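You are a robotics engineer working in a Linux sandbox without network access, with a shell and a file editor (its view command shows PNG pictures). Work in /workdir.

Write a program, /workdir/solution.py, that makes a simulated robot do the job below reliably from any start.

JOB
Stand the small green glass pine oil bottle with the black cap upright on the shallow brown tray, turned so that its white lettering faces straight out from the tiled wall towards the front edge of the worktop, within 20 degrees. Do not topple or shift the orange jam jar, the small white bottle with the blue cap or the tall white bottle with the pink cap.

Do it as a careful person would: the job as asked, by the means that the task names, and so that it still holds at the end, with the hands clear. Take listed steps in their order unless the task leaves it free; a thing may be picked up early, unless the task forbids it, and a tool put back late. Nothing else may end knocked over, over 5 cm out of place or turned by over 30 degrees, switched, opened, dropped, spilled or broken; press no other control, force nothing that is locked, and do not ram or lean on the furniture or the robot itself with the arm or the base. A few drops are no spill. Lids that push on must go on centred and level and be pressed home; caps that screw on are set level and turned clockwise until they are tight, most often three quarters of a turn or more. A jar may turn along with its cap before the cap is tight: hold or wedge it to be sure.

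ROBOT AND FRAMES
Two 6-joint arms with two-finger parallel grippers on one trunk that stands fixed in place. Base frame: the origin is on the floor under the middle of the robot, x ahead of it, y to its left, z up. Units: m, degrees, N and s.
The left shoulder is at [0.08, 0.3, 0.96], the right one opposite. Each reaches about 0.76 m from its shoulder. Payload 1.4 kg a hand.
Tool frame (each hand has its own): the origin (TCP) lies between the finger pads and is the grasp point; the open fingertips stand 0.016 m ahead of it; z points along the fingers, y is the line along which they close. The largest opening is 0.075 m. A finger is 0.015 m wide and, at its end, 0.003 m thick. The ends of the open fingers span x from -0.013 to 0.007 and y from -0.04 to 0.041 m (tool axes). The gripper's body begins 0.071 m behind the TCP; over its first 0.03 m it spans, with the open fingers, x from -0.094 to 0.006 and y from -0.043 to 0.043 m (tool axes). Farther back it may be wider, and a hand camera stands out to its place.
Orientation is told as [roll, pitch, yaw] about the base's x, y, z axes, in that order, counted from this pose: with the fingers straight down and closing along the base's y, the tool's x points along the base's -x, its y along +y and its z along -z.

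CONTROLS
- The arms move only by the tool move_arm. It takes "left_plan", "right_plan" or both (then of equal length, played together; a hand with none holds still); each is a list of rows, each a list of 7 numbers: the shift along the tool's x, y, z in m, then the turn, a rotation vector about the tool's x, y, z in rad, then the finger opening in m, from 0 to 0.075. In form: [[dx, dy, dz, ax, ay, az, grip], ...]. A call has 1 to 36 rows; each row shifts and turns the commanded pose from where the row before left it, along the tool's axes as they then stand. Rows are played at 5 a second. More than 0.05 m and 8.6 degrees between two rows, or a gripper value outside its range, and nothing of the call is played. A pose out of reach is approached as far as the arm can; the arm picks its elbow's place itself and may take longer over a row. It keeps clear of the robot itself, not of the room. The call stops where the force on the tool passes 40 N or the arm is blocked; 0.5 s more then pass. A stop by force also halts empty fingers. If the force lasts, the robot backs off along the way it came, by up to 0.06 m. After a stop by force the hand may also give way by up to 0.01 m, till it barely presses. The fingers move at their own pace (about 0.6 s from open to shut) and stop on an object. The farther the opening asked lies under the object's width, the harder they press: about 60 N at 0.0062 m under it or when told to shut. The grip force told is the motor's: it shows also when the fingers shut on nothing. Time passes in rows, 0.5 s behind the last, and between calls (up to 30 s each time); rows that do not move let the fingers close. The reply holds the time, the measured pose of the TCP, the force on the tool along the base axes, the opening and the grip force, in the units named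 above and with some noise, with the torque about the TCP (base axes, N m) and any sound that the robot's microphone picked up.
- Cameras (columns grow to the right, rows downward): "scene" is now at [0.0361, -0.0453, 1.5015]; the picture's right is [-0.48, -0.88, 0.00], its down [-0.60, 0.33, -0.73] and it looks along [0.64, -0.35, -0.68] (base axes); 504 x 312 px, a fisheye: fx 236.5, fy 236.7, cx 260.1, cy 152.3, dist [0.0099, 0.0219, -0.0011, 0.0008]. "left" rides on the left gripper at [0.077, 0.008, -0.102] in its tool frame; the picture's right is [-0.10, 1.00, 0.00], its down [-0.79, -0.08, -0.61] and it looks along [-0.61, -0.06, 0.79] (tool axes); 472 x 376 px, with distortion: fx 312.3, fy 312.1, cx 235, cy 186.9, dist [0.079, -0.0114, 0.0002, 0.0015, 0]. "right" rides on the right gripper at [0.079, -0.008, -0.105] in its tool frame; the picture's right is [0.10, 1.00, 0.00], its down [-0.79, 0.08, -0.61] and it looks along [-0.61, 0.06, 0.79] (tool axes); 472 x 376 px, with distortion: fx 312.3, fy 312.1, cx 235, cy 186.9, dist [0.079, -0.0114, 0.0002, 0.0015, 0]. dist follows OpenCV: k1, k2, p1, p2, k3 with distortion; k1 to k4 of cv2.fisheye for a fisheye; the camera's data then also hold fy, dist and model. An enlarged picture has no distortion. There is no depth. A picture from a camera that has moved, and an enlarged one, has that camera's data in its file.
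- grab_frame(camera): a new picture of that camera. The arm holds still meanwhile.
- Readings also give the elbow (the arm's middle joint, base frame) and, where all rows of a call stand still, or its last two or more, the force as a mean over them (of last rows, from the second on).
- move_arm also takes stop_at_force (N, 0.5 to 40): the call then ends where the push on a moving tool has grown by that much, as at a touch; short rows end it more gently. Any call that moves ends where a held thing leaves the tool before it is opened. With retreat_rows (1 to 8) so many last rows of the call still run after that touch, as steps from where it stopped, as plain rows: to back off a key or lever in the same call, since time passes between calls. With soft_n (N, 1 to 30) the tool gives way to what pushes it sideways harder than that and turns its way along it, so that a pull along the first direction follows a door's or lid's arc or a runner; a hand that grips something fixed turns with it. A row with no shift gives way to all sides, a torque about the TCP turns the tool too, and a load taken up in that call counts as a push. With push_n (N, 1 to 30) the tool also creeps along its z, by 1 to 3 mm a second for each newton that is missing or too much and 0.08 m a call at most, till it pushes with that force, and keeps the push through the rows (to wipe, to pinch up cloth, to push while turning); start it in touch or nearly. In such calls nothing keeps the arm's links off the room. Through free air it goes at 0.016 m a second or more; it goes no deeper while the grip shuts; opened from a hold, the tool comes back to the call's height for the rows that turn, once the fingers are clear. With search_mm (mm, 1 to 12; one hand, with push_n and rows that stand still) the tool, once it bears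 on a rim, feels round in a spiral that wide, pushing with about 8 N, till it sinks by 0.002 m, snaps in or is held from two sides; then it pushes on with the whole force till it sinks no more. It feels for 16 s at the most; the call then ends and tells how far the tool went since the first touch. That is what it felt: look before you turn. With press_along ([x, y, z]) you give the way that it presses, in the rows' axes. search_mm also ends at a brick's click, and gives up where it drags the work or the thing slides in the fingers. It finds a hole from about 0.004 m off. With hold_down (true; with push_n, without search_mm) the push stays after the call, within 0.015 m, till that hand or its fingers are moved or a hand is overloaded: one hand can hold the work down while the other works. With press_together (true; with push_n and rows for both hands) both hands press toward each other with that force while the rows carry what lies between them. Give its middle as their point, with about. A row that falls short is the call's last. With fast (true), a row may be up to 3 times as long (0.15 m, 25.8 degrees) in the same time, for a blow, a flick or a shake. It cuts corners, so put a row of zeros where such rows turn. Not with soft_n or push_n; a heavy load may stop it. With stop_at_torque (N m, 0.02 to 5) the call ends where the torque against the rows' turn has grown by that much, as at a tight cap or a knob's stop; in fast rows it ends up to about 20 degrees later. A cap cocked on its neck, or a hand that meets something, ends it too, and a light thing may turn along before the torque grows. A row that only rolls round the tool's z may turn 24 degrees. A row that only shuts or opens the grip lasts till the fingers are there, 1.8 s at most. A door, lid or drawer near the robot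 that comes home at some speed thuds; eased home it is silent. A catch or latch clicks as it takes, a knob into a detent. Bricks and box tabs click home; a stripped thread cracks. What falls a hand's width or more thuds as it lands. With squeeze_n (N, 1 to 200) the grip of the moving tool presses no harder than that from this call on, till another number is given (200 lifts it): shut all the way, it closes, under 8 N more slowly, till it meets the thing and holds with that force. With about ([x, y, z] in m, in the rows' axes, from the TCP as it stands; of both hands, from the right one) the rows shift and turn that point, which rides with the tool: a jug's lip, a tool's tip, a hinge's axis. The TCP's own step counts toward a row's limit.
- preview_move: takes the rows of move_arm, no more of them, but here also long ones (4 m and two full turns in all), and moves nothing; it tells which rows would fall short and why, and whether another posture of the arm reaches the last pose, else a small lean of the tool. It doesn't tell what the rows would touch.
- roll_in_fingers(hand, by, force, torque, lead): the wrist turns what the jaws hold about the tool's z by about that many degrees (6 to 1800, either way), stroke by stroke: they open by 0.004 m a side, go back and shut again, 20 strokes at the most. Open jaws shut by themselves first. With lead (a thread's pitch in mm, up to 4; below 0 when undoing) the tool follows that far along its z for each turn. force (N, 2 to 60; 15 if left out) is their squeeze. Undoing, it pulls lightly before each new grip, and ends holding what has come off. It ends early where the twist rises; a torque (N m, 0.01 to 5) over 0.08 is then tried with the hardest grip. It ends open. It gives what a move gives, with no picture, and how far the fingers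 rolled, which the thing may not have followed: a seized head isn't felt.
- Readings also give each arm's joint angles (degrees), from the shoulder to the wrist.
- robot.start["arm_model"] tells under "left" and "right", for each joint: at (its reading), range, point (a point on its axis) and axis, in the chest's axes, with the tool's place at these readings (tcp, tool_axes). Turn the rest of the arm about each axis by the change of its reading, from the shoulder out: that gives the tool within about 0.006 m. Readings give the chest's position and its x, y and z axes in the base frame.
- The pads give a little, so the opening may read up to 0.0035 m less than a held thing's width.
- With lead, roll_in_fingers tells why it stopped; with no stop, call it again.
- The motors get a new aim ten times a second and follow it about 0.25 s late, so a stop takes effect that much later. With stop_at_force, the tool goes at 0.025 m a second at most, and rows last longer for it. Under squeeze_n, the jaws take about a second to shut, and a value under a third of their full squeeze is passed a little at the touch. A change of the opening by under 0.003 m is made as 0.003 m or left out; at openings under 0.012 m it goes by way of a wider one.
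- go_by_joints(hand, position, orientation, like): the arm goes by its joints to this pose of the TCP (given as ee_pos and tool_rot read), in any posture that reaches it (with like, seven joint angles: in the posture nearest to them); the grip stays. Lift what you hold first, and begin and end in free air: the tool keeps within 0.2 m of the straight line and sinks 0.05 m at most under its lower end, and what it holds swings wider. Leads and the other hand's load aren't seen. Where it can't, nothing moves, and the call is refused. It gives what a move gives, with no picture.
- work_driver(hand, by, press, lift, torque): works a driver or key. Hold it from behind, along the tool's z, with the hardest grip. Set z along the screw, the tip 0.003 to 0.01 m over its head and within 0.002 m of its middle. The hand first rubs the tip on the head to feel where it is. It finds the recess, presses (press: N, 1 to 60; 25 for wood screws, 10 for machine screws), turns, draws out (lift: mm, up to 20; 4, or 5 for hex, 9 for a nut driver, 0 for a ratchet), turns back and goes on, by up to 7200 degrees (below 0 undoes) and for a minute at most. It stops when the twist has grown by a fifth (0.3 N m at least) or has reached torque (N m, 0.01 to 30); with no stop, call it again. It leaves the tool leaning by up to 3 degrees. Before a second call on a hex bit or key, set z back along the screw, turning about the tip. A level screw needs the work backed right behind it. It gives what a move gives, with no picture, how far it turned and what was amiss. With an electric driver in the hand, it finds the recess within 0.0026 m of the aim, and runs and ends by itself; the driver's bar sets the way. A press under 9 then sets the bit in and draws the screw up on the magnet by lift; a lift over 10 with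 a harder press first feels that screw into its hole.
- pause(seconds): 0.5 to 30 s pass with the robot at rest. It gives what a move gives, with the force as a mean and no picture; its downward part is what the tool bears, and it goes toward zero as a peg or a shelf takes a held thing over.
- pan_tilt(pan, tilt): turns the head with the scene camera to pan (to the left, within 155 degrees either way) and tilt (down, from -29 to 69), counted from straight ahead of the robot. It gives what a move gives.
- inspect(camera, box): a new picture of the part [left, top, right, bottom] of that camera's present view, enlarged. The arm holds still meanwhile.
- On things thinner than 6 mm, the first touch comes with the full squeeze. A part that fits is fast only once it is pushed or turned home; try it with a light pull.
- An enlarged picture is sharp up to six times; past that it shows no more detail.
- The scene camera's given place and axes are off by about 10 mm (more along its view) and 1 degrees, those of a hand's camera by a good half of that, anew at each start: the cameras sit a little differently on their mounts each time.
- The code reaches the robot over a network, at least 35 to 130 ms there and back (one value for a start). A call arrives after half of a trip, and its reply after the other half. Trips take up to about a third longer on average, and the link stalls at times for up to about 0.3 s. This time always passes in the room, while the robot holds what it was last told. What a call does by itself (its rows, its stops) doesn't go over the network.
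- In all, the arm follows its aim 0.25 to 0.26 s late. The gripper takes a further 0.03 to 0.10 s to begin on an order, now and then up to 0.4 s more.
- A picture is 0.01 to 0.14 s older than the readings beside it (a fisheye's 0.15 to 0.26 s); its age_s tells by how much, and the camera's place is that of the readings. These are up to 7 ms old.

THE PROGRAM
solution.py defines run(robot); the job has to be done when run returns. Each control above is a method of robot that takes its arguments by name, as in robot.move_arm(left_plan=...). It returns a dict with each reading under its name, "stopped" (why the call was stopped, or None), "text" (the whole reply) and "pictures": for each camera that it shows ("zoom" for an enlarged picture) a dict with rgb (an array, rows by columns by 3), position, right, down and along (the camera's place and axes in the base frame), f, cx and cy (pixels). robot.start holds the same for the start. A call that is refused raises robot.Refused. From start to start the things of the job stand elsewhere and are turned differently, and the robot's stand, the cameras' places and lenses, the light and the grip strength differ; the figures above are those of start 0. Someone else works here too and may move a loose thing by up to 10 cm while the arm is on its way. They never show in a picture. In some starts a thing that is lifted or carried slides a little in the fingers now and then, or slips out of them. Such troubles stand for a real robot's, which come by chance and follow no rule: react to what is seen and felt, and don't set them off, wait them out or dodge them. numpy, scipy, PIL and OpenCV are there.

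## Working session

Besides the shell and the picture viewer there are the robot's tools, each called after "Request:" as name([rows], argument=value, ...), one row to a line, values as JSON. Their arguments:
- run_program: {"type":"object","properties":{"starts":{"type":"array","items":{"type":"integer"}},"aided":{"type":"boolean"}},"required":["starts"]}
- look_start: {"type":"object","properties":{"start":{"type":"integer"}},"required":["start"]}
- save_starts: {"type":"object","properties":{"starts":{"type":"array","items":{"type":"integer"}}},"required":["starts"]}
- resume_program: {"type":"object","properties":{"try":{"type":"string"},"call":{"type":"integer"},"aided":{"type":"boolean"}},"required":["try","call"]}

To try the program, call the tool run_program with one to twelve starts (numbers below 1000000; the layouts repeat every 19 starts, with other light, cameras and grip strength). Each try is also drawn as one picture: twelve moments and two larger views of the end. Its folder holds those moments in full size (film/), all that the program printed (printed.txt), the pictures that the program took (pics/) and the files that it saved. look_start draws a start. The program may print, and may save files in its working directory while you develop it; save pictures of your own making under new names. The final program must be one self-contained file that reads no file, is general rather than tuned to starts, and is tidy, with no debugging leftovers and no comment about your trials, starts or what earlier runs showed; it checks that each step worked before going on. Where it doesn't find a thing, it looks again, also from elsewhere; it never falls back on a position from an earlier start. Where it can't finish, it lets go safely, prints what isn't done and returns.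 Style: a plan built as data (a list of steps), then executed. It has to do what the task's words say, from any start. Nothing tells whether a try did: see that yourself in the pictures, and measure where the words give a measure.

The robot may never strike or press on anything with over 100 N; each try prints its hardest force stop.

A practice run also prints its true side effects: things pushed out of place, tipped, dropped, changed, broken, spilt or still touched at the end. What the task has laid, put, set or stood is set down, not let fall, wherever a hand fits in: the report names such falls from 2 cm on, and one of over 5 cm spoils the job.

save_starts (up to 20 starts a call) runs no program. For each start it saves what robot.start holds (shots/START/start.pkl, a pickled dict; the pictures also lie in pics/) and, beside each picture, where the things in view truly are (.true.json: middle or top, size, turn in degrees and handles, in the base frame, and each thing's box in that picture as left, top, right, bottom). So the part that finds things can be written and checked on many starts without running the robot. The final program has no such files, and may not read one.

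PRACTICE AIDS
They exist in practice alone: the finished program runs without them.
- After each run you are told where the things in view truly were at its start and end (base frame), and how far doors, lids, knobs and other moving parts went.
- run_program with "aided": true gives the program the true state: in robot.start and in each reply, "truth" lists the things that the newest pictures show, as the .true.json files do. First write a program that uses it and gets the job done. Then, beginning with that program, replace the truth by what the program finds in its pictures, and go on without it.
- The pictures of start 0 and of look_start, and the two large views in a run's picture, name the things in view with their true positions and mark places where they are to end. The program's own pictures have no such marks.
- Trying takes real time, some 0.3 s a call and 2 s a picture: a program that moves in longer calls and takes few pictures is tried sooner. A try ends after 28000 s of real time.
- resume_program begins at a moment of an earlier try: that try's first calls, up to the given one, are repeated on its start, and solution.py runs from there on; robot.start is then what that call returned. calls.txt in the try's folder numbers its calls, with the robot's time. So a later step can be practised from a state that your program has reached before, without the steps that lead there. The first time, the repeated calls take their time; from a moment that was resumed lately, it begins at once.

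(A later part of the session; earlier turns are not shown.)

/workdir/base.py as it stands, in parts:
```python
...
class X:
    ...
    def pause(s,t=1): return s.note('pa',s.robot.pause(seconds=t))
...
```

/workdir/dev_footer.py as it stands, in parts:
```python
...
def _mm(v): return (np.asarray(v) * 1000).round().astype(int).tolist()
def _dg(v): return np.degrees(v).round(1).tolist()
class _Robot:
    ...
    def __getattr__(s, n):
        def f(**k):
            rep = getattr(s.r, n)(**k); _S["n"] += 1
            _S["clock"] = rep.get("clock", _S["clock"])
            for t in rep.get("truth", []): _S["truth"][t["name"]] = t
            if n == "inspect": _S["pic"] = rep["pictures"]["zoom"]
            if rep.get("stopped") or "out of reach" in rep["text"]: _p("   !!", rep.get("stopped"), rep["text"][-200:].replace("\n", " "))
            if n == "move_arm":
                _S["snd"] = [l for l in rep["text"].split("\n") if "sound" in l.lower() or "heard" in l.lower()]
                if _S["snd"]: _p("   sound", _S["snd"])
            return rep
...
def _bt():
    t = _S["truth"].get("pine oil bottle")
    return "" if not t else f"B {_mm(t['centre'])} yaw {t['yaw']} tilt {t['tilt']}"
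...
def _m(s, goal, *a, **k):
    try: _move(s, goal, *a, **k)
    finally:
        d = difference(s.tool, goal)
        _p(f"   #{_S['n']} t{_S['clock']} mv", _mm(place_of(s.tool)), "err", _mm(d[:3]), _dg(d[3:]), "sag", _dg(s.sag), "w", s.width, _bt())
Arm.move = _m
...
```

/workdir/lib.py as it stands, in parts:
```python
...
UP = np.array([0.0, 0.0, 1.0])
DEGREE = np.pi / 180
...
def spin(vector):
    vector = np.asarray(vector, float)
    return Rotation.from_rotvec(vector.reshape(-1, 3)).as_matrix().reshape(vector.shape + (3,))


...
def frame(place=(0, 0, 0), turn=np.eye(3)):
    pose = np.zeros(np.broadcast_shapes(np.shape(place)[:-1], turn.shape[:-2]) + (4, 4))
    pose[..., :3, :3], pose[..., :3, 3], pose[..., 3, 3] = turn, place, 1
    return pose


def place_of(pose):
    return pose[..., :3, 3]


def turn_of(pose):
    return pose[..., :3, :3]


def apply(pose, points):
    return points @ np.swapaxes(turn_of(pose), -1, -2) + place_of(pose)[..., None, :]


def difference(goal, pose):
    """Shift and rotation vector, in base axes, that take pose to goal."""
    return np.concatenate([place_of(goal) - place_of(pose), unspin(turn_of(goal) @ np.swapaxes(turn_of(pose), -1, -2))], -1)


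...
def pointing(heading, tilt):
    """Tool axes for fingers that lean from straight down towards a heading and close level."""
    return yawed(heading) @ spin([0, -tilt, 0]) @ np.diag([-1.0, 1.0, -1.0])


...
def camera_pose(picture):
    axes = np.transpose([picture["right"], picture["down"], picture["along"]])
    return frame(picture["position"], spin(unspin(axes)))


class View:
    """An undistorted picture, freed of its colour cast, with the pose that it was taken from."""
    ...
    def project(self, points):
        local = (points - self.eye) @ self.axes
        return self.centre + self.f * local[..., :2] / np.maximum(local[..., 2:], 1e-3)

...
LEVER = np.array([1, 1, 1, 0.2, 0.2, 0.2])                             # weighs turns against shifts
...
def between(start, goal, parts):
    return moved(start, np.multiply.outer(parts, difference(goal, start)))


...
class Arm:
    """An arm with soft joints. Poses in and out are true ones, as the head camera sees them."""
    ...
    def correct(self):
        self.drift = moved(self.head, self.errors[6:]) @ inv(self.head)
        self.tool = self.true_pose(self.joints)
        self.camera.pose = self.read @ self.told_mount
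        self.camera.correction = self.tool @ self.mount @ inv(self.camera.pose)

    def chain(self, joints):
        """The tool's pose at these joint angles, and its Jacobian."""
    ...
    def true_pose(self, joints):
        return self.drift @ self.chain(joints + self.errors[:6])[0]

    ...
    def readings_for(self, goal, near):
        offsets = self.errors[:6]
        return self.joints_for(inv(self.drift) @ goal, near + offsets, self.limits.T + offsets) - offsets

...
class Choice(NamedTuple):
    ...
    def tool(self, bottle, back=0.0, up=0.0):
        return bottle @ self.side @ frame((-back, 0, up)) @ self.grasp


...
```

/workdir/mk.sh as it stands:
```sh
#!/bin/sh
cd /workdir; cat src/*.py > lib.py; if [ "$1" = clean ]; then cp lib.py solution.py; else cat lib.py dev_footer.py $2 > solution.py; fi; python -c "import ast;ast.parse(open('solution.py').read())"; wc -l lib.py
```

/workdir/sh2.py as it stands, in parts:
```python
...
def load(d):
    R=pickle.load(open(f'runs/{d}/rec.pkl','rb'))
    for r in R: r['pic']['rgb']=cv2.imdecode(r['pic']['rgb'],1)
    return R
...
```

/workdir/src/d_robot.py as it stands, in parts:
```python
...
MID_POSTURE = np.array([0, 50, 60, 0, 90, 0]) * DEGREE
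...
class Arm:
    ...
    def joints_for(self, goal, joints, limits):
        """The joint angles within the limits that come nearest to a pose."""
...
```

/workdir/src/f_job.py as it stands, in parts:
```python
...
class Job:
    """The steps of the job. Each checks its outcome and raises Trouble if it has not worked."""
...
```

View /workdir/my/z.png

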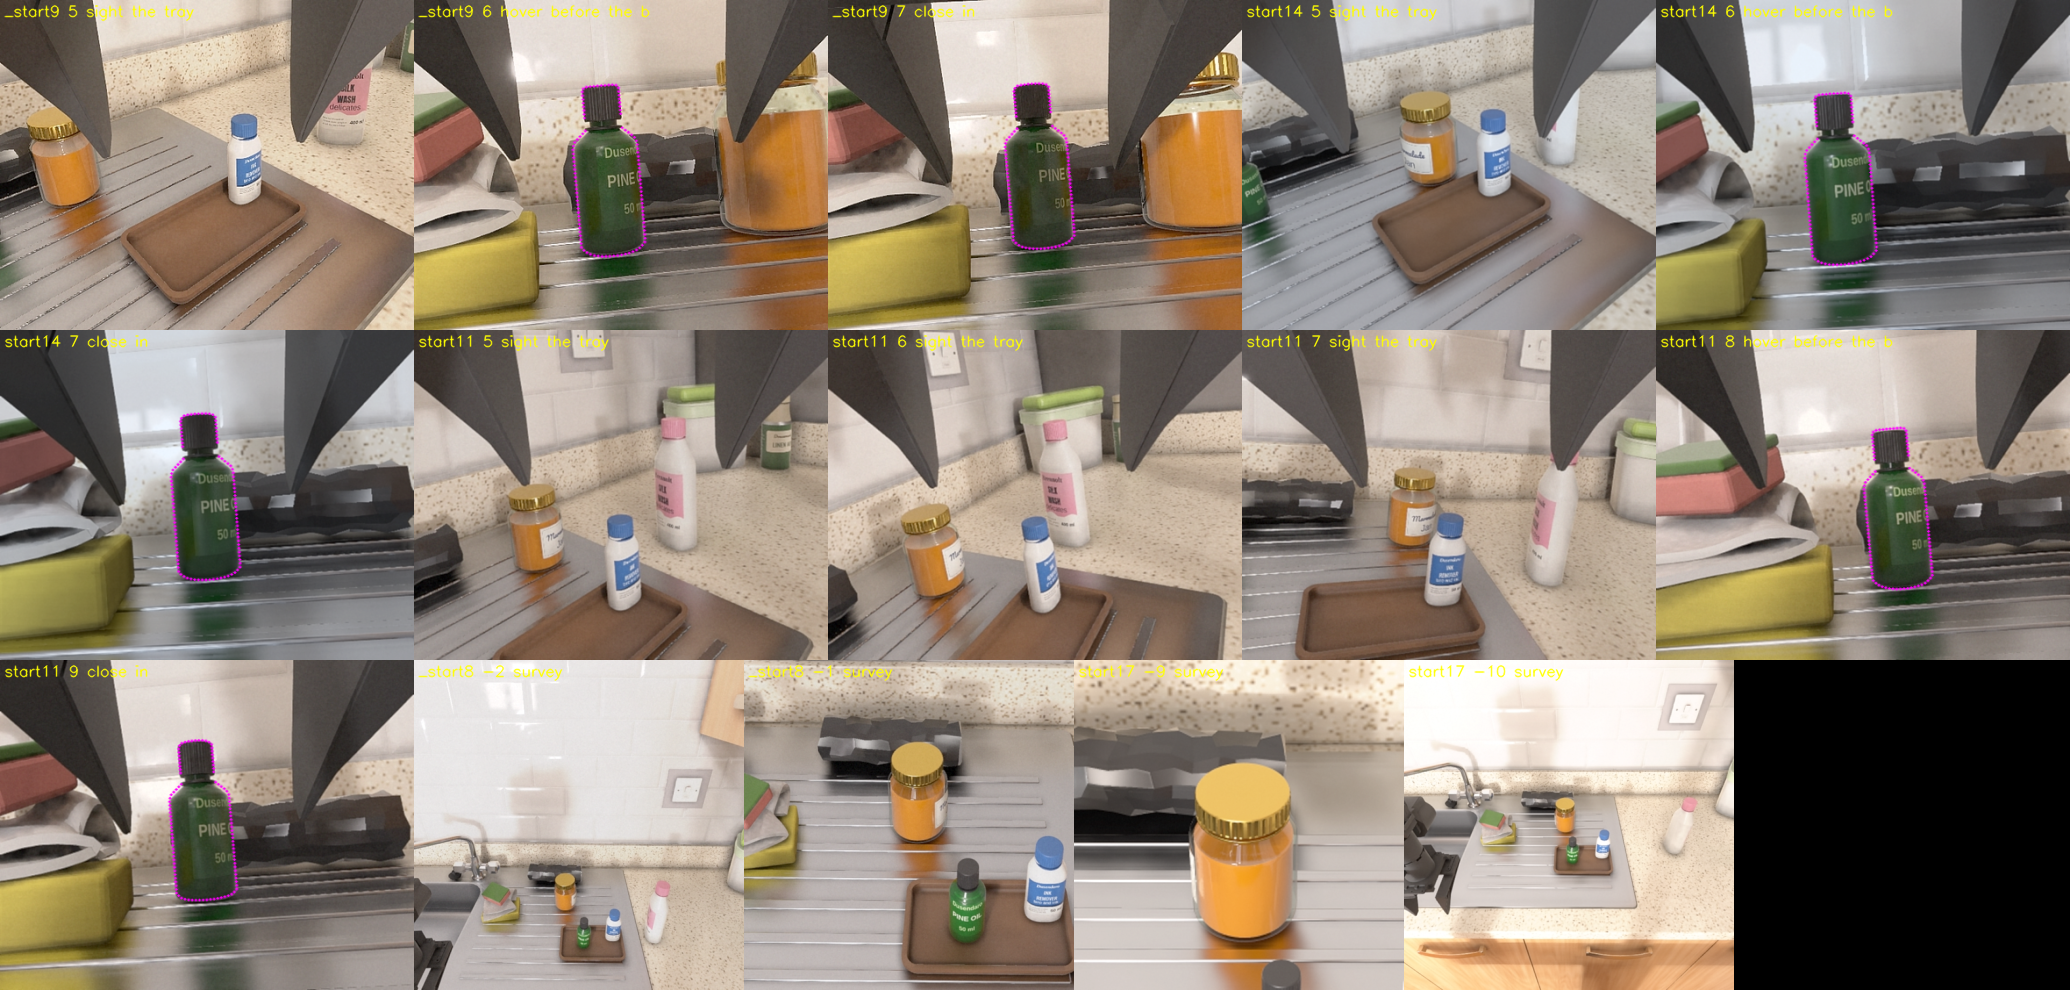

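```bash
cd /workdir && ls runs/010_start11 runs/010_start11/film; sed -n '22,36p' runs/010_start11/calls.txt | cut -c1-250; grep -n "TROUBLE\|== " runs/010_start14/log.txt | sed -n '14,26p'; sed -n '/== withdraw/,/== choose a hand/p' runs/010_start14/log.txt | head -24 | cut -c1-220
```

```text
runs/010_start11:
calls.txt
film
film.png
log.txt
pics
printed.txt
rec.pkl
solution.py

runs/010_start11/film:
00_0s.png
01_20s.png
02_39s.png
03_57s.png
04_77s.png
05_96s.png
06_117s.png
07_143s.png
08_171s.png
09_202s.png
10_240s.png
11_274s.png
22 36.3 s move_arm
23 36.4 s inspect
24 38.7 s move_arm
25 40.1 s move_arm
26 41.5 s move_arm
27 41.6 s inspect
28 44.6 s move_arm
29 48.7 s move_arm
30 51.3 s move_arm
31 53.3 s move_arm
32 54.5 s move_arm
33 57.1 s move_arm
34 58.2 s move_arm
35 59.3 s pan_tilt
36 59.4 s inspect
66:== set the bottle down () #38
74:== let go () #45
75:== withdraw () #46
80:== survey () #50
83:== choose a hand () #58
85:== check the hand camera () #58
87:== sight the tray () #58
97:   TROUBLE the hand camera doesn't find the tray
98:== recover () #70
104:== survey () #75
107:== choose a hand () #89
109:== check the hand camera () #89
111:== sight the tray () #89
== withdraw () #46
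   #47 t73.1 mv [478, 16, 996] err [1, -2, 0] [-0.2, 0.1, 0.3] sag [-0.2, -0.2, 0.3, -0.2, -0.4, -0.5] w 0.0663 B [523, -21, 963] yaw -90.0 tilt 0
   #48 t75.7 mv [479, 17, 1150] err [1, 1, -1] [0.1, -0.2, -0.2] sag [-0.0, -0.2, 0.1, -0.0, -0.2, -0.1] w 0.0663 B [523, -21, 963] yaw -90.0 tilt 0
   #49 t80.7 mv [312, 303, 1095] err [5, 1, -56] [-0.4, -19.8, -0.7] sag [0.1, 0.4, 0.0, -0.3, 0.2, 0.4] w 0.0663 B [523, -21, 963] yaw -90.0 tilt 0
   #50 t82.9 mv [307, 302, 1026] err [0, 0, -11] [0.2, -2.5, 0.2] sag [-0.0, 0.1, -0.0, -0.2, -0.1, 0.0] w 0.0663 B [523, -21, 963] yaw -90.0 tilt 0
== survey () #50
   pic21 fit ([517, -25, 922], 'lean', [1.1, 0.1], 'dir', 176.0, 0.56, 0.88) 0.1 B [523, -21, 963] yaw -90.0 tilt 0
   tray [181, 186, 1018] 89.4 facing 179.5 {'blue': [441, -75], 'pink': [430, -163], 'jam ': [499, -43], 'pile': [514, 209]} bottle [438, -13, 1018] ['the bottle is not on the tray']
== choose a hand () #58
```

View /workdir/runs/010_start11/film.png

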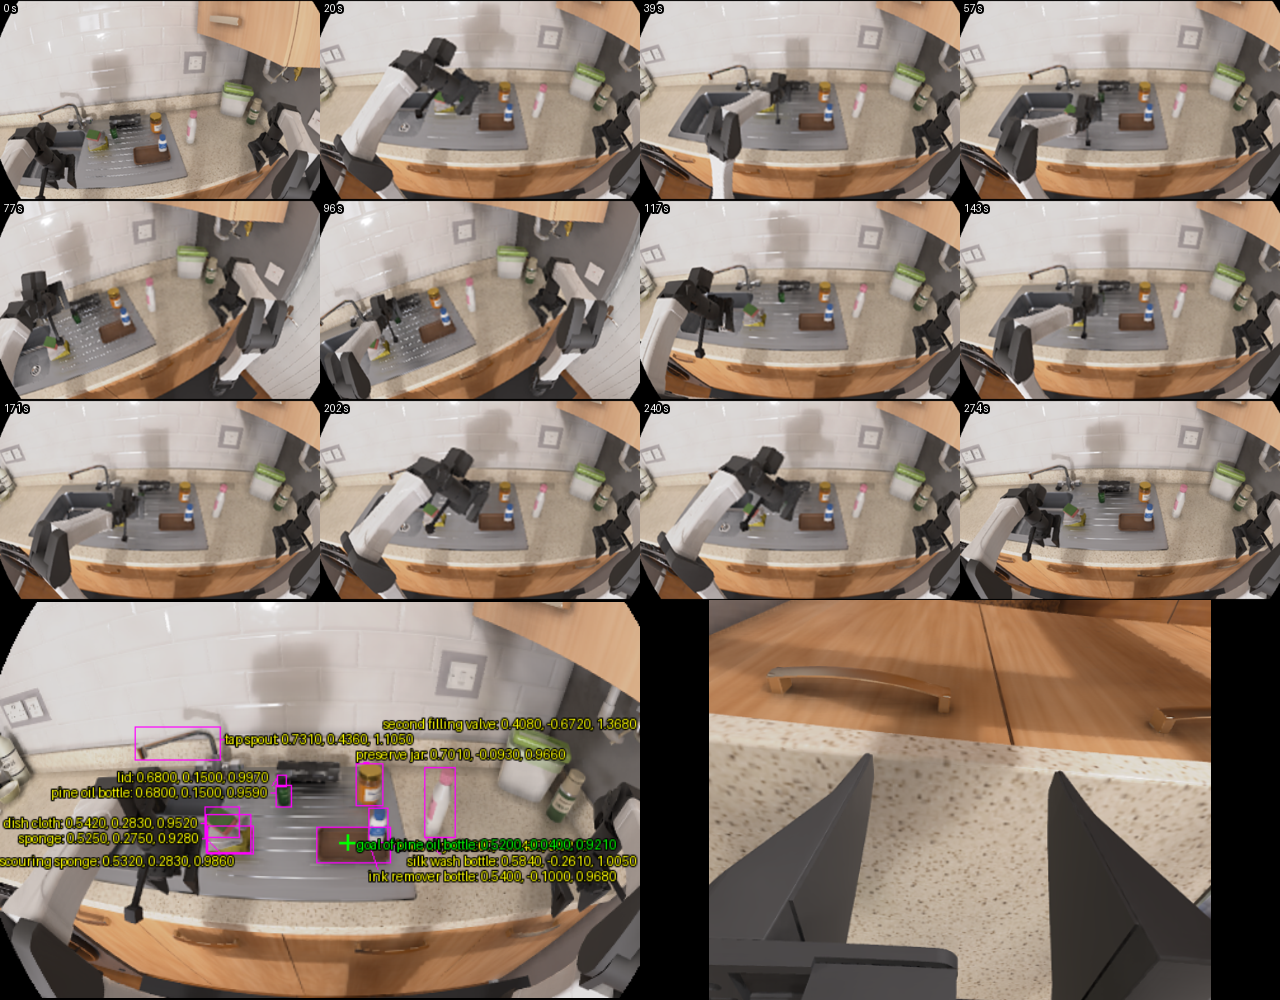

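```bash
cd /workdir && python - <<'EOF'
s=open('dev_footer.py').read()
s=s.replace('''"sag", _dg(s.sag), "w", s.width, _bt())''','''"sag", _dg(s.sag), "w", s.width, _bt(), "q", np.degrees(s.joints).round().astype(int).tolist(), "aim", _mm(place_of(s.aim)), "read", _mm(place_of(s.read)), "F", _S["last"][s.hand + "_force"], *([] if abs(np.delete(_S["last"][s.hand + "_joint angles"], 2) - np.degrees(s.joints)).max() < 1 else ["JOINTS DIFFER", _S["last"][s.hand + "_joint angles"]]))''')
s=s.replace('''            if n == "move_arm":
''','''            if n == "move_arm":
                _S["last"] = rep
''').replace('''rep["text"][-200:].replace("\\n", " ")''','''rep["text"][:80].replace("\\n", " ")''')
open('dev_footer.py','w').write(s)
EOF
cat > x_stop.py <<'EOF'
ROUNDS = 1
PLAN = PLAN[:8]
Job.recover = lambda job: None
EOF
./mk.sh dev x_stop.py
```

```text
1009 lib.py
```

Request:
run_program(starts=[11], aided=true)

```text
start 11: the program ran to its end; ended at 54 s after 40 calls; force stops 0; side effects: sponge yellow is still touched; dishcloth is still touched; picture: runs/011_start11/film.png
truly, at the start (base frame, m): pine oil bottle middle [0.68, 0.15, 0.959], turned -40.0 degrees; finds tray middle [0.52, -0.04, 0.921], turned -90.0 degrees; ink remover bottle middle [0.54, -0.1, 0.968], turned -90.0 degrees; preserve jar middle [0.701, -0.093, 0.966], turned -60.0 degrees; silk wash bottle middle [0.584, -0.261, 1.005], turned 165.0 degrees; scouring sponge middle [0.628, 0.249, 0.987]; sponge middle [0.625, 0.24, 0.928]; dish cloth middle [0.641, 0.249, 0.953], its own corners [[0.64, 0.297, 0.946], [0.634, 0.291, 0.947], [0.569, 0.276, 0.941], [0.585, 0.281, 0.95]], 38% lying open; room light switch middle [0.245, -0.79, 1.174], turned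 to 10.0 degrees (shut -10.0, open 10.0); lid middle [0.68, 0.15, 0.997], turned -40.0 degrees; second filling valve middle [0.408, -0.672, 1.368], turned to -0.0 degrees (shut 0.0, open 90.0); tap spout middle [0.731, 0.436, 1.105], turned to -37.0 degrees (shut -37.0, open 20.0)
truly, at the end (base frame, m): pine oil bottle middle [0.68, 0.15, 0.959], turned -40.0 degrees; finds tray middle [0.52, -0.04, 0.921], turned -90.0 degrees; ink remover bottle middle [0.54, -0.1, 0.968], turned -90.0 degrees; preserve jar middle [0.701, -0.093, 0.966], turned -60.0 degrees; silk wash bottle middle [0.584, -0.261, 1.005], turned 165.0 degrees; dish cloth middle [0.639, 0.254, 0.953], its own corners [[0.643, 0.302, 0.946], [0.636, 0.296, 0.947], [0.57, 0.288, 0.94], [0.586, 0.291, 0.95]], 36% lying open; sponge middle [0.622, 0.246, 0.928]; scouring sponge middle [0.626, 0.254, 0.987]; bin bag roll middle [0.795, 0.085, 0.943], turned -93.0 degrees; cold tap middle [0.805, 0.32, 0.957], turned to 0.0 degrees (shut 0.0, open 90.0); hot tap middle [0.805, 0.44, 0.957], turned to -0.0 degrees (shut 0.0, open 90.0); tap spout middle [0.731, 0.436, 1.105], turned to -37.0 degrees (shut -37.0, open 20.0); sink plug middle [0.802, 0.469, 0.927], turned -90.0 degrees; second filling valve middle [0.408, -0.672, 1.368], turned to -0.0 degrees (shut 0.0, open 90.0)
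truly, parts that move: room light switch turns from -10 (shut) to 10 (open) degrees: 10 at the start, 10 to 10 on the way, 10 at the end; second filling valve turns from 0 (shut) to 90 (open) degrees: -0 at the start, -0 to -0 on the way, -0 at the end; tap spout turns from -37 (shut) to 20 (open) degrees: -37 at the start, -37 to -37 on the way, -37 at the end; cold tap turns from 0 (shut) to 90 (open) degrees: 0 at the start, 0 to 0 on the way, 0 at the end; hot tap turns from 0 (shut) to 90 (open) degrees: -0 at the start, -0 to -0 on the way, -0 at the end
Could not bring the fingers round the bottle: the left arm was stopped: stopped in row 12 (left hand): the arm was blocked; the commanded pose is now the measured one.
Could not look round: the bottle is not to be seen.
Not done: could not look round: the bottle is not to be seen.
```

```bash
cd /workdir && sed -n '/== hover/,/== survey/p' runs/011_start11/log.txt | sed 's/B \[680, 150, 959\] yaw -40.0 tilt 0//' | cut -c1-260
```

```text
== hover before the bottle (0.15, 0.04) #18
   #19 t31.6 mv [528, 121, 1150] err [0, 0, 6] [-0.4, -0.7, -0.1] sag [0.2, -0.1, 1.0, -0.3, 0.1, 0.0] w 0.066  q [24, 28, 45, 61, 116, 14] aim [540, 154, 1126] read [537, 153, 1131] F [-2.2, -0.2, 0.1]
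   #20 t34.3 mv [525, 121, 982] err [-3, 0, -8] [0.3, 0.7, -0.1] sag [0.0, -0.3, -0.3, 0.4, 0.1, -0.0] w 0.066  q [24, 19, 97, 20, 116, 14] aim [526, 162, 960] read [526, 161, 963] F [1.0, -1.8, 1.1]
   pic8 fit ([687, 113, 904], 'lean', [-4.9, 0.7], 'dir', -133.9, 0.59, 0.77) 0.3 
   learn [-14, 20, 10] [0.8, 4.9, -0.0] left ([-7, 1, 1], [0.0, 6.1, -0.2]) dq [0.0, -1.1, -1.9, -5.7, -2.2, 1.9] [-20, -14, -3] q 0.59
== close in (0.085, 0.02) #21
   #22 t37.4 mv [596, 124, 976] err [0, -1, 6] [0.1, -0.1, -0.2] sag [-0.1, -0.1, 0.8, -0.7, 0.0, 0.1] w 0.066  q [22, 38, 72, 26, 113, 13] aim [605, 146, 944] read [605, 144, 950] F [0.6, -0.9, 0.0]
   pic9 fit ([683, 136, 915], 'lean', [-1.5, -0.2], 'dir', -134.0, 0.62, 0.76) 0.3 
   learn [-10, -3, -2] [-0.2, 1.5, -0.0] left ([-5, -1, -1], [-0.2, 1.6, -0.8]) dq [0.4, -1.0, -1.9, -5.9, -1.2, 2.5] [-22, -15, -2] q 0.62
== line up (0.045, 0.005) #23
   #24 t39.9 mv [637, 132, 958] err [1, 1, 2] [-0.2, -0.4, 0.0] sag [0.0, 0.1, 0.5, -0.3, 0.1, 0.1] w 0.066  q [19, 49, 56, 30, 110, 11] aim [650, 154, 926] read [651, 152, 934] F [-0.8, 0.3, 1.4]
   pic10 fit ([681, 136, 915], 'lean', [-0.3, -0.2], 'dir', -132.0, 0.61, 0.7) 0.2 
   learn [-7, -2, -1] [-0.2, 0.3, -0.0] left ([-4, -1, -1], [-0.2, 0.5, -0.5]) dq [0.6, -0.8, -2.2, -6.0, -0.6, 2.8] [-24, -16, -3] q 0.61
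== bring the fingers round the bottle () #25
   !! stopped in row 12 (left hand): the arm was blocked; the commanded pose is now the measured one clock: 44.0 left_ee_pos: [0.656, 0.1684, 0.8157] left_tool_rot: [12.5, -32.2, -6
   #26 t44.0 mv [642, 146, 831] err [-40, 11, -120] [4.4, 15.0, -0.4] sag [0.0, 0.1, 0.5, -0.3, 0.1, 0.1] w 0.066  q [17, 80, 17, 54, 108, 9] aim [656, 168, 816] read [656, 168, 816] F [1.4, -0.4, -1.5]
   TROUBLE the left arm was stopped: stopped in row 12 (left hand): the arm was blocked; the commanded pose is now the measured one
== survey () #26
```

View /workdir/runs/011_start11/film.png

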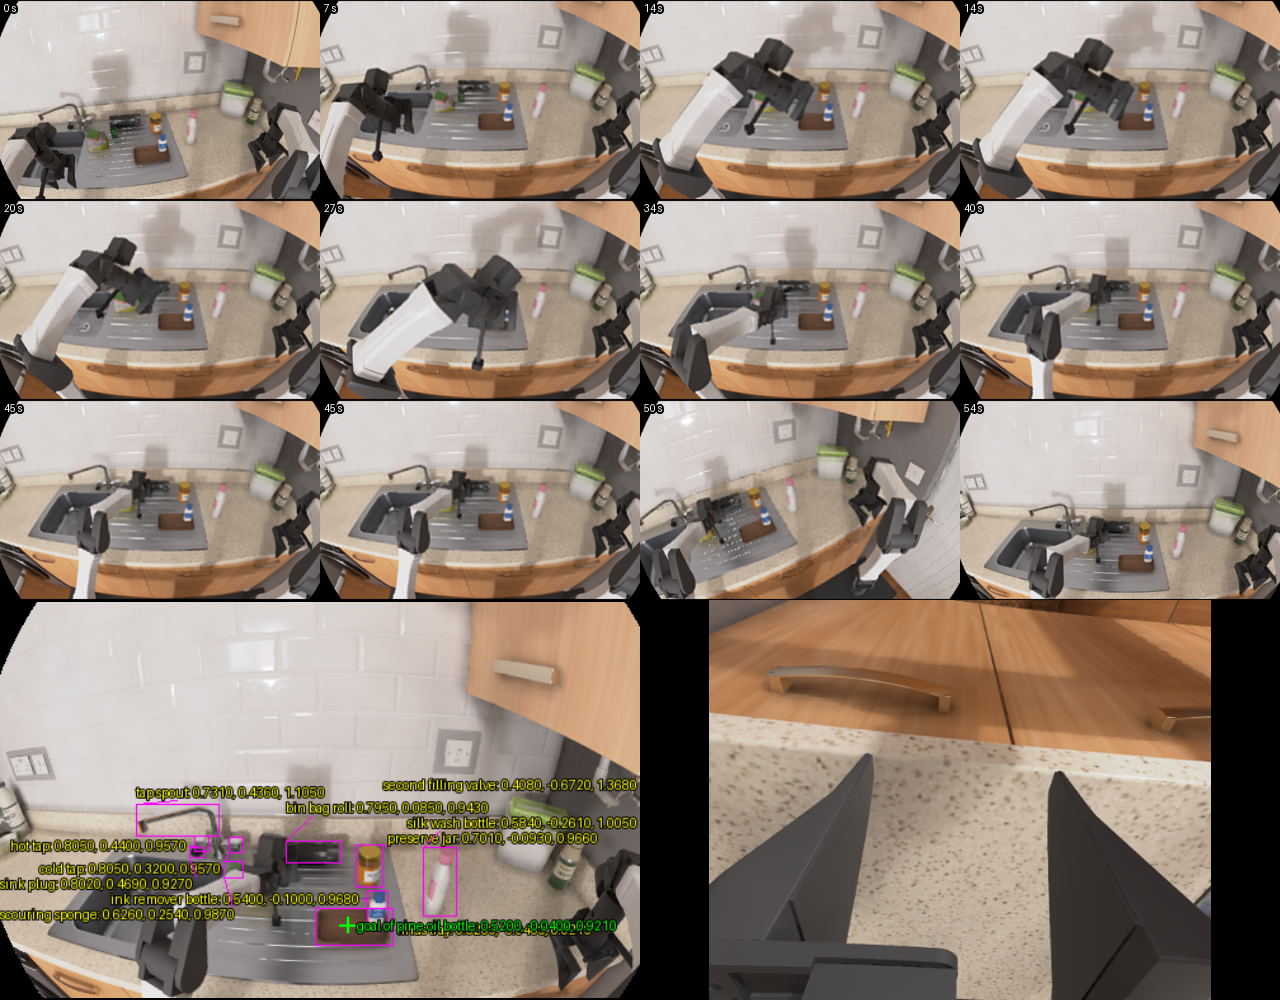

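```bash
cd /workdir && cat > t11.py <<'EOF'
from lib import *
import pickle
np.set_printoptions(suppress=True,linewidth=200)
class R: start=pickle.load(open('shots/11/start.pkl','rb'))
a=Arm(R,'left'); a.errors=np.r_[np.radians([0.6,-.8,-2.2,-6,-.6,2.8]),-.024,-.016,-.003,0,0,0]; a.joints=np.radians([19,49,56,30,110,11.]); a.correct()
print(place_of(a.tool), np.degrees(np.arccos(-a.tool[2,2])))
g=frame(place_of(a.tool)+[.045,.004,-.006],turn_of(a.tool))
P=between(a.tool,g,np.linspace(0,1,8)); q=a.readings_for(P,a.joints)
print(np.c_[np.degrees(q).round(),(difference(a.true_pose(q),P)[:,:3]*1000).round(),place_of(a.chain(q)[0]).round(3)])
for e in (60,50,40,30,25,20,15,10,5,0):
    t,J=a.chain(np.radians([17,60,e,30,108,9])); print(e,np.linalg.svd(J*LEVER[:,None])[1][-1].round(4))
EOF
python t11.py; grep -h "bring the fingers" -A2 runs/010_start*/log.txt | grep " mv " | cut -c1-120 | head -20
```

```text
[0.64793429 0.11420324 0.96853211] 56.33353807796949
[[ 19.     49.     56.     30.    110.     11.      0.      0.      0.      0.649   0.149   0.932]
 [ 19.     51.     53.     31.    110.     11.      0.     -0.      0.      0.655   0.15    0.931]
 [ 18.     53.     49.     33.    110.     11.      0.      0.     -0.      0.662   0.15    0.931]
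 [ 18.     56.     45.     35.    109.     10.      0.      0.      0.      0.669   0.15    0.93 ]
 [ 18.     58.     39.     37.    109.     10.     -0.      0.      0.      0.675   0.151   0.929]
 [ 18.     62.     33.     40.    109.     10.     -0.     -0.     -0.      0.682   0.151   0.928]
 [ 17.     68.     22.     45.    109.     10.     -0.      0.     -0.      0.689   0.151   0.927]
 [ 17.     68.     22.     44.    108.     10.     -3.      1.     -0.      0.693   0.153   0.926]]
60 0.047
50 0.0387
40 0.0295
30 0.0193
25 0.0137
20 0.0078
15 0.0016
10 0.0049
5 0.0118
0 0.019
   #19 t30.3 mv [658, 164, 950] err [0, -2, 0] [-0.1, -0.0, -0.2] sag [-0.1, 0.6, -0.6, 0.1, 0.1, -0.2] w 0.066 B [680, 
   #28 t44.6 mv [653, 141, 865] err [-28, 7, -87] [3.1, 10.2, -0.7] sag [0.0, -2.6, 1.6, -2.2, 0.2, 0.1] w 0.066 B [680,
   #29 t48.7 mv [681, 134, 993] err [0, 0, 42] [-1.8, -7.0, 0.1] sag [-0.1, 2.8, -3.1, 2.7, -0.2, -0.2] w 0.066 B [680, 
   #57 t89.4 mv [678, 137, 957] err [0, 0, -1] [0.2, 0.0, -0.2] sag [0.1, -0.7, -0.7, -2.2, 0.4, -0.0] w 0.066 B [680, 1
   #21 t31.8 mv [684, 147, 959] err [0, -1, 1] [0.1, 0.2, -0.1] sag [-0.0, 0.3, 0.2, -0.3, 0.2, -0.2] w 0.066 B [680, 15
   #20 t31.4 mv [684, 151, 939] err [0, 0, 0] [0.0, -0.3, 0.6] sag [-0.1, 0.4, -0.6, 0.5, -0.3, -0.2] w 0.0661 B [680, 1
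   #20 t31.1 mv [700, 147, 960] err [1, 0, 0] [-0.1, 0.1, 0.1] sag [-0.0, 0.2, -0.4, 0.4, 0.2, -0.0] w 0.0661 B [680, 15
   #20 t30.0 mv [689, 149, 945] err [1, 1, 1] [-0.0, -0.1, 0.2] sag [0.1, 0.2, -0.1, 0.2, -0.1, -0.3] w 0.066 B [680, 15
   #20 t31.4 mv [668, 154, 958] err [1, 1, -1] [-0.2, -0.0, -0.1] sag [-0.1, 0.0, 0.0, -0.2, 0.1, -0.1] w 0.066 B [680, 
   #20 t29.9 mv [695, 155, 941] err [0, 0, 0] [0.1, 0.4, -0.2] sag [-0.1, 0.1, 0.1, -0.1, -0.1, 0.1] w 0.066 B [680, 150
```

```bash
cd /workdir && cat > solution.py <<'EOF'
def run(robot):
    def show(r): print({k:r[k] for k in ('left_ee_pos','left_tool_rot','left_force','left_joint angles','left_elbow')})
    show(robot.start); print(robot.start['text'][:200])
    show(robot.pause(seconds=1)); robot.grab_frame(camera='left')
    robot.inspect(camera='scene',box=[130,100,280,250])
    for i in range(4):
        show(robot.move_arm(left_plan=[[-0.008,0,-0.012,0,0,0,0.066]]*2+[[0,0,0,0,0,0,0.066]]*2)); robot.grab_frame(camera='left')
EOF
```

```text
(no output)
```

Request:
resume_program(try="011_start11", call=26)

```text
start 11: the program ran to its end; ended at 50 s after 11 calls; force stops 0; side effects: none; picture: runs/012_start11/film.png
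truly, at the start (base frame, m): pine oil bottle middle [0.68, 0.15, 0.959], turned -40.0 degrees; finds tray middle [0.52, -0.04, 0.921], turned -90.0 degrees; ink remover bottle middle [0.54, -0.1, 0.968], turned -90.0 degrees; preserve jar middle [0.701, -0.093, 0.966], turned -60.0 degrees; silk wash bottle middle [0.584, -0.261, 1.005], turned 165.0 degrees; scouring sponge middle [0.628, 0.249, 0.987]; sponge middle [0.625, 0.24, 0.928]; dish cloth middle [0.641, 0.249, 0.953], its own corners [[0.64, 0.297, 0.946], [0.634, 0.291, 0.947], [0.569, 0.276, 0.941], [0.585, 0.281, 0.95]], 38% lying open; room light switch middle [0.245, -0.79, 1.174], turned to 10.0 degrees (shut -10.0, open 10.0); lid middle [0.68, 0.15, 0.997], turned -40.0 degrees; second filling valve middle [0.408, -0.672, 1.368], turned to -0.0 degrees (shut 0.0, open 90.0); tap spout middle [0.731, 0.436, 1.105], turned to -37.0 degrees (shut -37.0, open 20.0)
truly, at the end (base frame, m): pine oil bottle middle [0.68, 0.15, 0.959], turned -40.0 degrees; finds tray middle [0.52, -0.04, 0.921], turned -90.0 degrees; ink remover bottle middle [0.54, -0.1, 0.968], turned -90.0 degrees; preserve jar middle [0.701, -0.093, 0.966], turned -60.0 degrees; silk wash bottle middle [0.584, -0.261, 1.005], turned 165.0 degrees; lid middle [0.68, 0.15, 0.997], turned -40.0 degrees; dish cloth middle [0.639, 0.253, 0.952], its own corners [[0.643, 0.301, 0.946], [0.637, 0.295, 0.947], [0.57, 0.286, 0.94], [0.586, 0.29, 0.95]], 36% lying open; sponge middle [0.622, 0.245, 0.928]; bin bag roll middle [0.795, 0.085, 0.943], turned -93.0 degrees; cold tap middle [0.805, 0.32, 0.957], turned to 0.0 degrees (shut 0.0, open 90.0); hot tap middle [0.805, 0.44, 0.957], turned to -0.0 degrees (shut 0.0, open 90.0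); tap spout middle [0.731, 0.436, 1.105], turned to -37.0 degrees (shut -37.0, open 20.0); sink plug middle [0.802, 0.469, 0.927], turned -90.0 degrees; second filling valve middle [0.408, -0.672, 1.368], turned to -0.0 degrees (shut 0.0, open 90.0)
truly, parts that move: room light switch turns from -10 (shut) to 10 (open) degrees: 10 at the start, 10 to 10 on the way, 10 at the end; second filling valve turns from 0 (shut) to 90 (open) degrees: -0 at the start, -0 to -0 on the way, -0 at the end; tap spout turns from -37 (shut) to 20 (open) degrees: -37 at the start, -37 to -37 on the way, -37 at the end; cold tap turns from 0 (shut) to 90 (open) degrees: 0 at the start, 0 to 0 on the way, 0 at the end; hot tap turns from 0 (shut) to 90 (open) degrees: -0 at the start, -0 to -0 on the way, -0 at the end
{'left_ee_pos': [0.656, 0.1683, 0.8157], 'left_tool_rot': [12.5, -32.2, -6.4], 'left_force': [1.2, -0.6, -0.9], 'left_joint angles': [16.6, 79.9, 0.0, 16.0, 54.2, 107.8, 9.1], 'left_elbow': [0.328, 0.2201, 1.006]}
clock: 44.0
left_ee_pos: [0.656, 0.1683, 0.8157]
left_tool_rot: [12.5, -32.2, -6.4]
left_force: [1.2, -0.6, -0.9]
left_mean force: [1.26, -0.28, -0.6]
left_torque: [0.04, 0.1, -0.01]
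left_width: 0.066
{'left_ee_pos': [0.6634, 0.1662, 0.8222], 'left_tool_rot': [12.0, -34.3, -6.2], 'left_force': [2.6, -0.9, -2.5], 'left_joint angles': [16.6, 79.9, 0.0, 15.3, 52.9, 107.8, 9.1], 'left_elbow': [0.328, 0.22, 1.0069]}
{'left_ee_pos': [0.6836, 0.1588, 0.8861], 'left_tool_rot': [9.9, -42.6, -4.9], 'left_force': [-3.3, -0.6, 2.3], 'left_joint angles': [16.7, 74.6, 0.0, 14.8, 50.1, 107.7, 9.0], 'left_elbow': [0.3231, 0.2211, 1.03]}
{'left_ee_pos': [0.686, 0.1572, 0.9211], 'left_tool_rot': [9.0, -45.7, -4.2], 'left_force': [-3.7, 1.4, 6.8], 'left_joint angles': [16.8, 71.6, 0.0, 14.2, 50.6, 107.8, 9.2], 'left_elbow': [0.3189, 0.222, 1.0429]}
{'left_ee_pos': [0.6892, 0.156, 0.9553], 'left_tool_rot': [7.8, -49.3, -3.3], 'left_force': [-4.0, 0.8, 10.3], 'left_joint angles': [16.8, 68.9, 0.0, 13.7, 50.3, 107.9, 9.2], 'left_elbow': [0.3151, 0.223, 1.055]}
{'left_ee_pos': [0.6904, 0.1552, 0.9969], 'left_tool_rot': [6.4, -53.7, -1.7], 'left_force': [-5.6, 2.5, 15.7], 'left_joint angles': [17.1, 66.1, 0.0, 12.0, 50.3, 108.7, 9.5], 'left_elbow': [0.3099, 0.223, 1.067]}
```

```bash
cd /workdir && ls runs/012_start11/pics | head -20; python - <<'EOF'
import cv2,glob,numpy as np
fs=sorted(glob.glob('runs/012_start11/pics/*.png')); ims=[]
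for f in fs:
    im=cv2.imread(f)
    if 'left' in f: im=im[::-1,::-1]
    im=cv2.resize(im,(int(im.shape[1]*376/im.shape[0]),376)); cv2.putText(im,f.split('/')[-1],(4,16),0,.5,(0,255,255)); ims.append(im)
ims=ims[-6:]
rows=[np.hstack(ims[i:i+3]) for i in (0,3)]; w=max(r.shape[1] for r in rows)
cv2.imwrite('my/z.png',np.vstack([np.pad(r,((0,0),(0,w-r.shape[1]),(0,0))) for r in rows]))
EOF
```

```text
036_left.json
036_left.png
037_zoom.json
037_zoom.png
039_left.json
039_left.png
041_left.json
041_left.png
043_left.json
043_left.png
045_left.json
045_left.png
```

View /workdir/my/z.png

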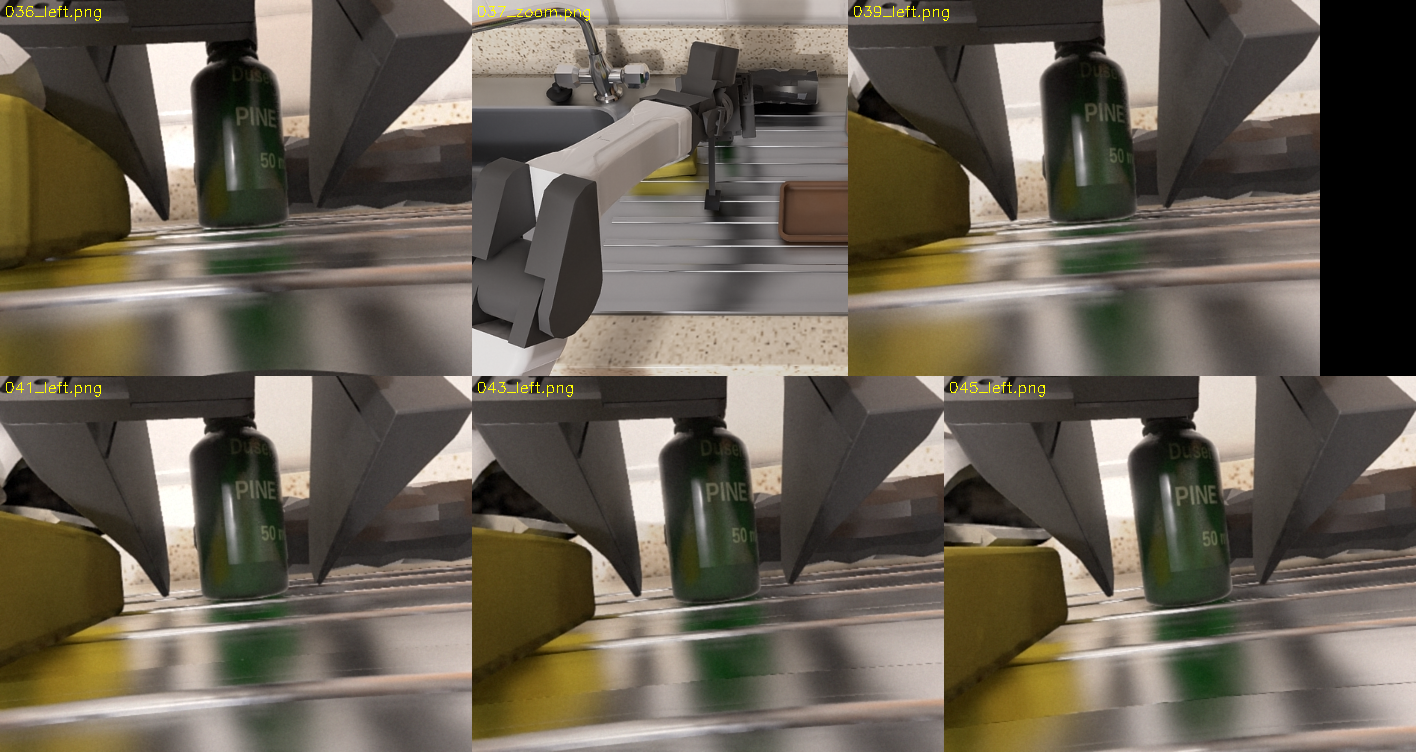

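```bash
cd /workdir && cat > t12.py <<'EOF'
from sh2 import *
import glob,re
np.set_printoptions(suppress=True,linewidth=200)
for d in sorted(sum([glob.glob(f'runs/{p}_start*') for p in sys.argv[1:]],[])):
    n=int(d.split('start')[1]); R=load(d[5:])
    class Rb: start=pickle.load(open(f'shots/{n%19}/start.pkl','rb'))
    a=Arm(Rb,'left'); m=re.search(r'mount \[(.*)\]',open(d+'/log.txt').read()); mo=np.array(eval(m[1]))/1000
    mount=frame(place_of(a.told_mount)+mo,turn_of(a.told_mount)); o=[]
    for r in R:
        if r['cam']!='left' or not r['fits'] or not r['fits'][0][2]: continue
        if r['step']=='lower' and o and 'low' in o[-1]: break
        f=r['fits'][0][2][0]; cam=camera_pose(r['pic']); rel=inv(r['tool']@mount)@r['pose']  # virtual camera in the real camera
        read=cam@inv(rel)@inv(a.told_mount); seen=read@inv(r['tool'])@f
        q=a.joints_for(read,MID_POSTURE,(-3,3)); e=(np.array(r['truth']['pine oil bottle']['centre'])-apply(seen,.045*UP)[0])*1000
        o.append(f"{r['step'][:3]} e{np.degrees(q[2]):.0f} {e.round().astype(int).tolist()}")
        if r['step']=='lower': break
    print(n,*o[:12],sep=' | ')
EOF
python t12.py 009 010 2>&1 | cut -c1-420
```

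```text
18 | hov e97 [-13, 5, -11] | clo e77 [-11, 6, -9] | lin e65 [-10, 6, -8] | bri e38 [-8, 6, -7] | gri e37 [-12, 6, -7] | lif e14 [-7, 6, -9] | car e50 [-6, 10, -8] | car e63 [-4, 11, -8] | car e72 [1, 11, -8] | car e59 [2, 13, -7] | low e67 [1, 12, -8]
5
1 | hov e77 [2, 4, 5] | clo e68 [-1, 0, 3] | lin e60 [-2, -2, 1] | bri e38 [-2, -4, -1] | gri e38 [-3, -4, 1] | lif e19 [-6, -3, -2] | car e52 [-5, 0, -2] | car e65 [-3, 0, -2] | car e83 [-2, 1, -3] | car e89 [-4, -1, -4] | low e91 [-4, 0, -3]
11 | hov e97 [1, -8, 45] | clo e74 [-12, -6, 34] | lin e53 [-14, -2, 27] | hov e101 [-7, -8, 48] | clo e79 [-11, -6, 37] | lin e66 [-13, -5, 33] | bri e40 [-15, -6, 35] | bri e43 [-23, -2, 24] | hov e99 [-10, -4, 46] | hov e100 [-10, -3, 47] | hov e99 [-11, -3, 46] | hov e99 [-10, -4, 46]
14 | hov e94 [5, 10, -23] | clo e86 [4, 6, -20] | lin e77 [3, 4, -19] | bri e57 [2, 3, -15] | gri e57 [3, 3, -15] | lif e47 [1, 4, -18] | car e64 [3, 7, -18] | car e72 [4, 7, -17] | car e85 [6, 9, -19] | car e86 [4, 9, -18] | low e89 [4, 8, -18]
16 | hov e96 [5, 2, -26] | clo e89 [1, 3, -24] | lin e76 [3, 4, -20] | bri e60 [5, 4, -16] | gri e59 [3, 5, -15] | lif e51 [3, 4, -17] | car e66 [3, 6, -17] | car e74 [4, 8, -18] | car e86 [5, 11, -18] | car e86 [5, 12, -17] | low e89 [4, 10, -16]
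17 | hov e94 [2, 5, -10] | clo e84 [2, 2, -8] | lin e73 [0, 2, -7] | bri e51 [2, 1, -6] | gri e50 [1, 2, -5] | lif e37 [-1, 2, -6] | car e60 [-1, 5, -6] | car e72 [-2, 6, -7] | car e86 [0, 7, -6] | low e87 [-1, 7, -5]
5 | hov e96 [5, 0, -20] | clo e87 [3, 0, -18] | lin e76 [4, 1, -16] | bri e58 [3, 3, -14] | gri e58 [1, 2, -14] | lif e52 [1, 3, -17] | car e65 [6, 6, -17] | car e74 [2, 5, -16] | car e88 [4, 8, -17] | car e88 [3, 6, -15] | low e90 [3, 7, -15]
8 | hov e102 [-3, -3, 6] | clo e86 [-5, -1, 4] | lin e72 [-4, 0, 4] | bri e52 [-3, 0, 3] | gri e51 [-5, 0, 4] | lif e40 [-7, 1, 1] | car e68 [-5, 2, 3] | car e82 [-7, 2, 3] | car e92 [-6, 3, 3] | car e88 [-7, 4, 3] | car e78 [-6, 3, 2] | low e81 [-7, 3, 2]
9 | hov e99 [2, -1, -13] | clo e88 [0, 0, -12] | lin e76 [0, 1, -10] | bri e56 [0, 2, -9] | gri e56 [-1, 2, -7] | lif e46 [-1, 3, -10] | car e67 [-2, 4, -10] | car e81 [-2, 6, -10] | car e86 [-1, 8, -10] | car e83 [0, 8, -9] | low e86 [-1, 8, -9]
```

```bash
cd /workdir && cat > t13.py <<'EOF'
from lib import *
import pickle,json
class R: start=pickle.load(open('shots/11/start.pkl','rb'))
a=Arm(R,'left'); j=json.load(open('runs/012_start11/pics/037_zoom.json')); print({k:v for k,v in j.items()})
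im=cv2.imread('runs/012_start11/pics/037_zoom.png'); j['rgb']=im; v=View(j,camera_pose(j))
def pts(q):
    link=np.eye(4);P=[]
    for p,ax,an in zip(a.pivots,a.axes,q-a.home):
        t=spin(an*ax); link=link@frame(p-t@p,t); P.append(apply(link,p)[0])
    return np.array(P[1:]+[place_of(link@a.home_tool)])+[-.004,-.015,0]
q2=a.joints_for(frame((.678,.155,.925),pointing(.05,52*DEGREE)),MID_POSTURE,(-3,3)); print(np.degrees(q2))
im=cv2.resize(im,None,fx=1.6,fy=1.6)
for q,c in ((np.radians([16.6,79.9,15.3,52.9,107.8,9.1]),(0,0,255)),(q2,(0,255,0))):
    P=(v.project(pts(q))*1.6).astype(np.int32); cv2.polylines(im,[P],False,c,2)
    for p in P: cv2.circle(im,tuple(map(int,p)),6,c,-1)
cv2.imwrite('my/z.png',im)
EOF
python t13.py
```

```text
{'position': [0.0488, -0.0002, 1.5032], 'right': [-0.0012, -1.0, 0.0], 'down': [-0.6691, 0.0008, -0.7431], 'along': [0.7431, -0.0009, -0.6691], 'f': 683.1, 'cx': 442.9, 'cy': 170.6, 'age_s': 0.216}
[ 16.28046789  51.57209861  55.59460393  22.42803815 104.97309482
  12.06322396]
```

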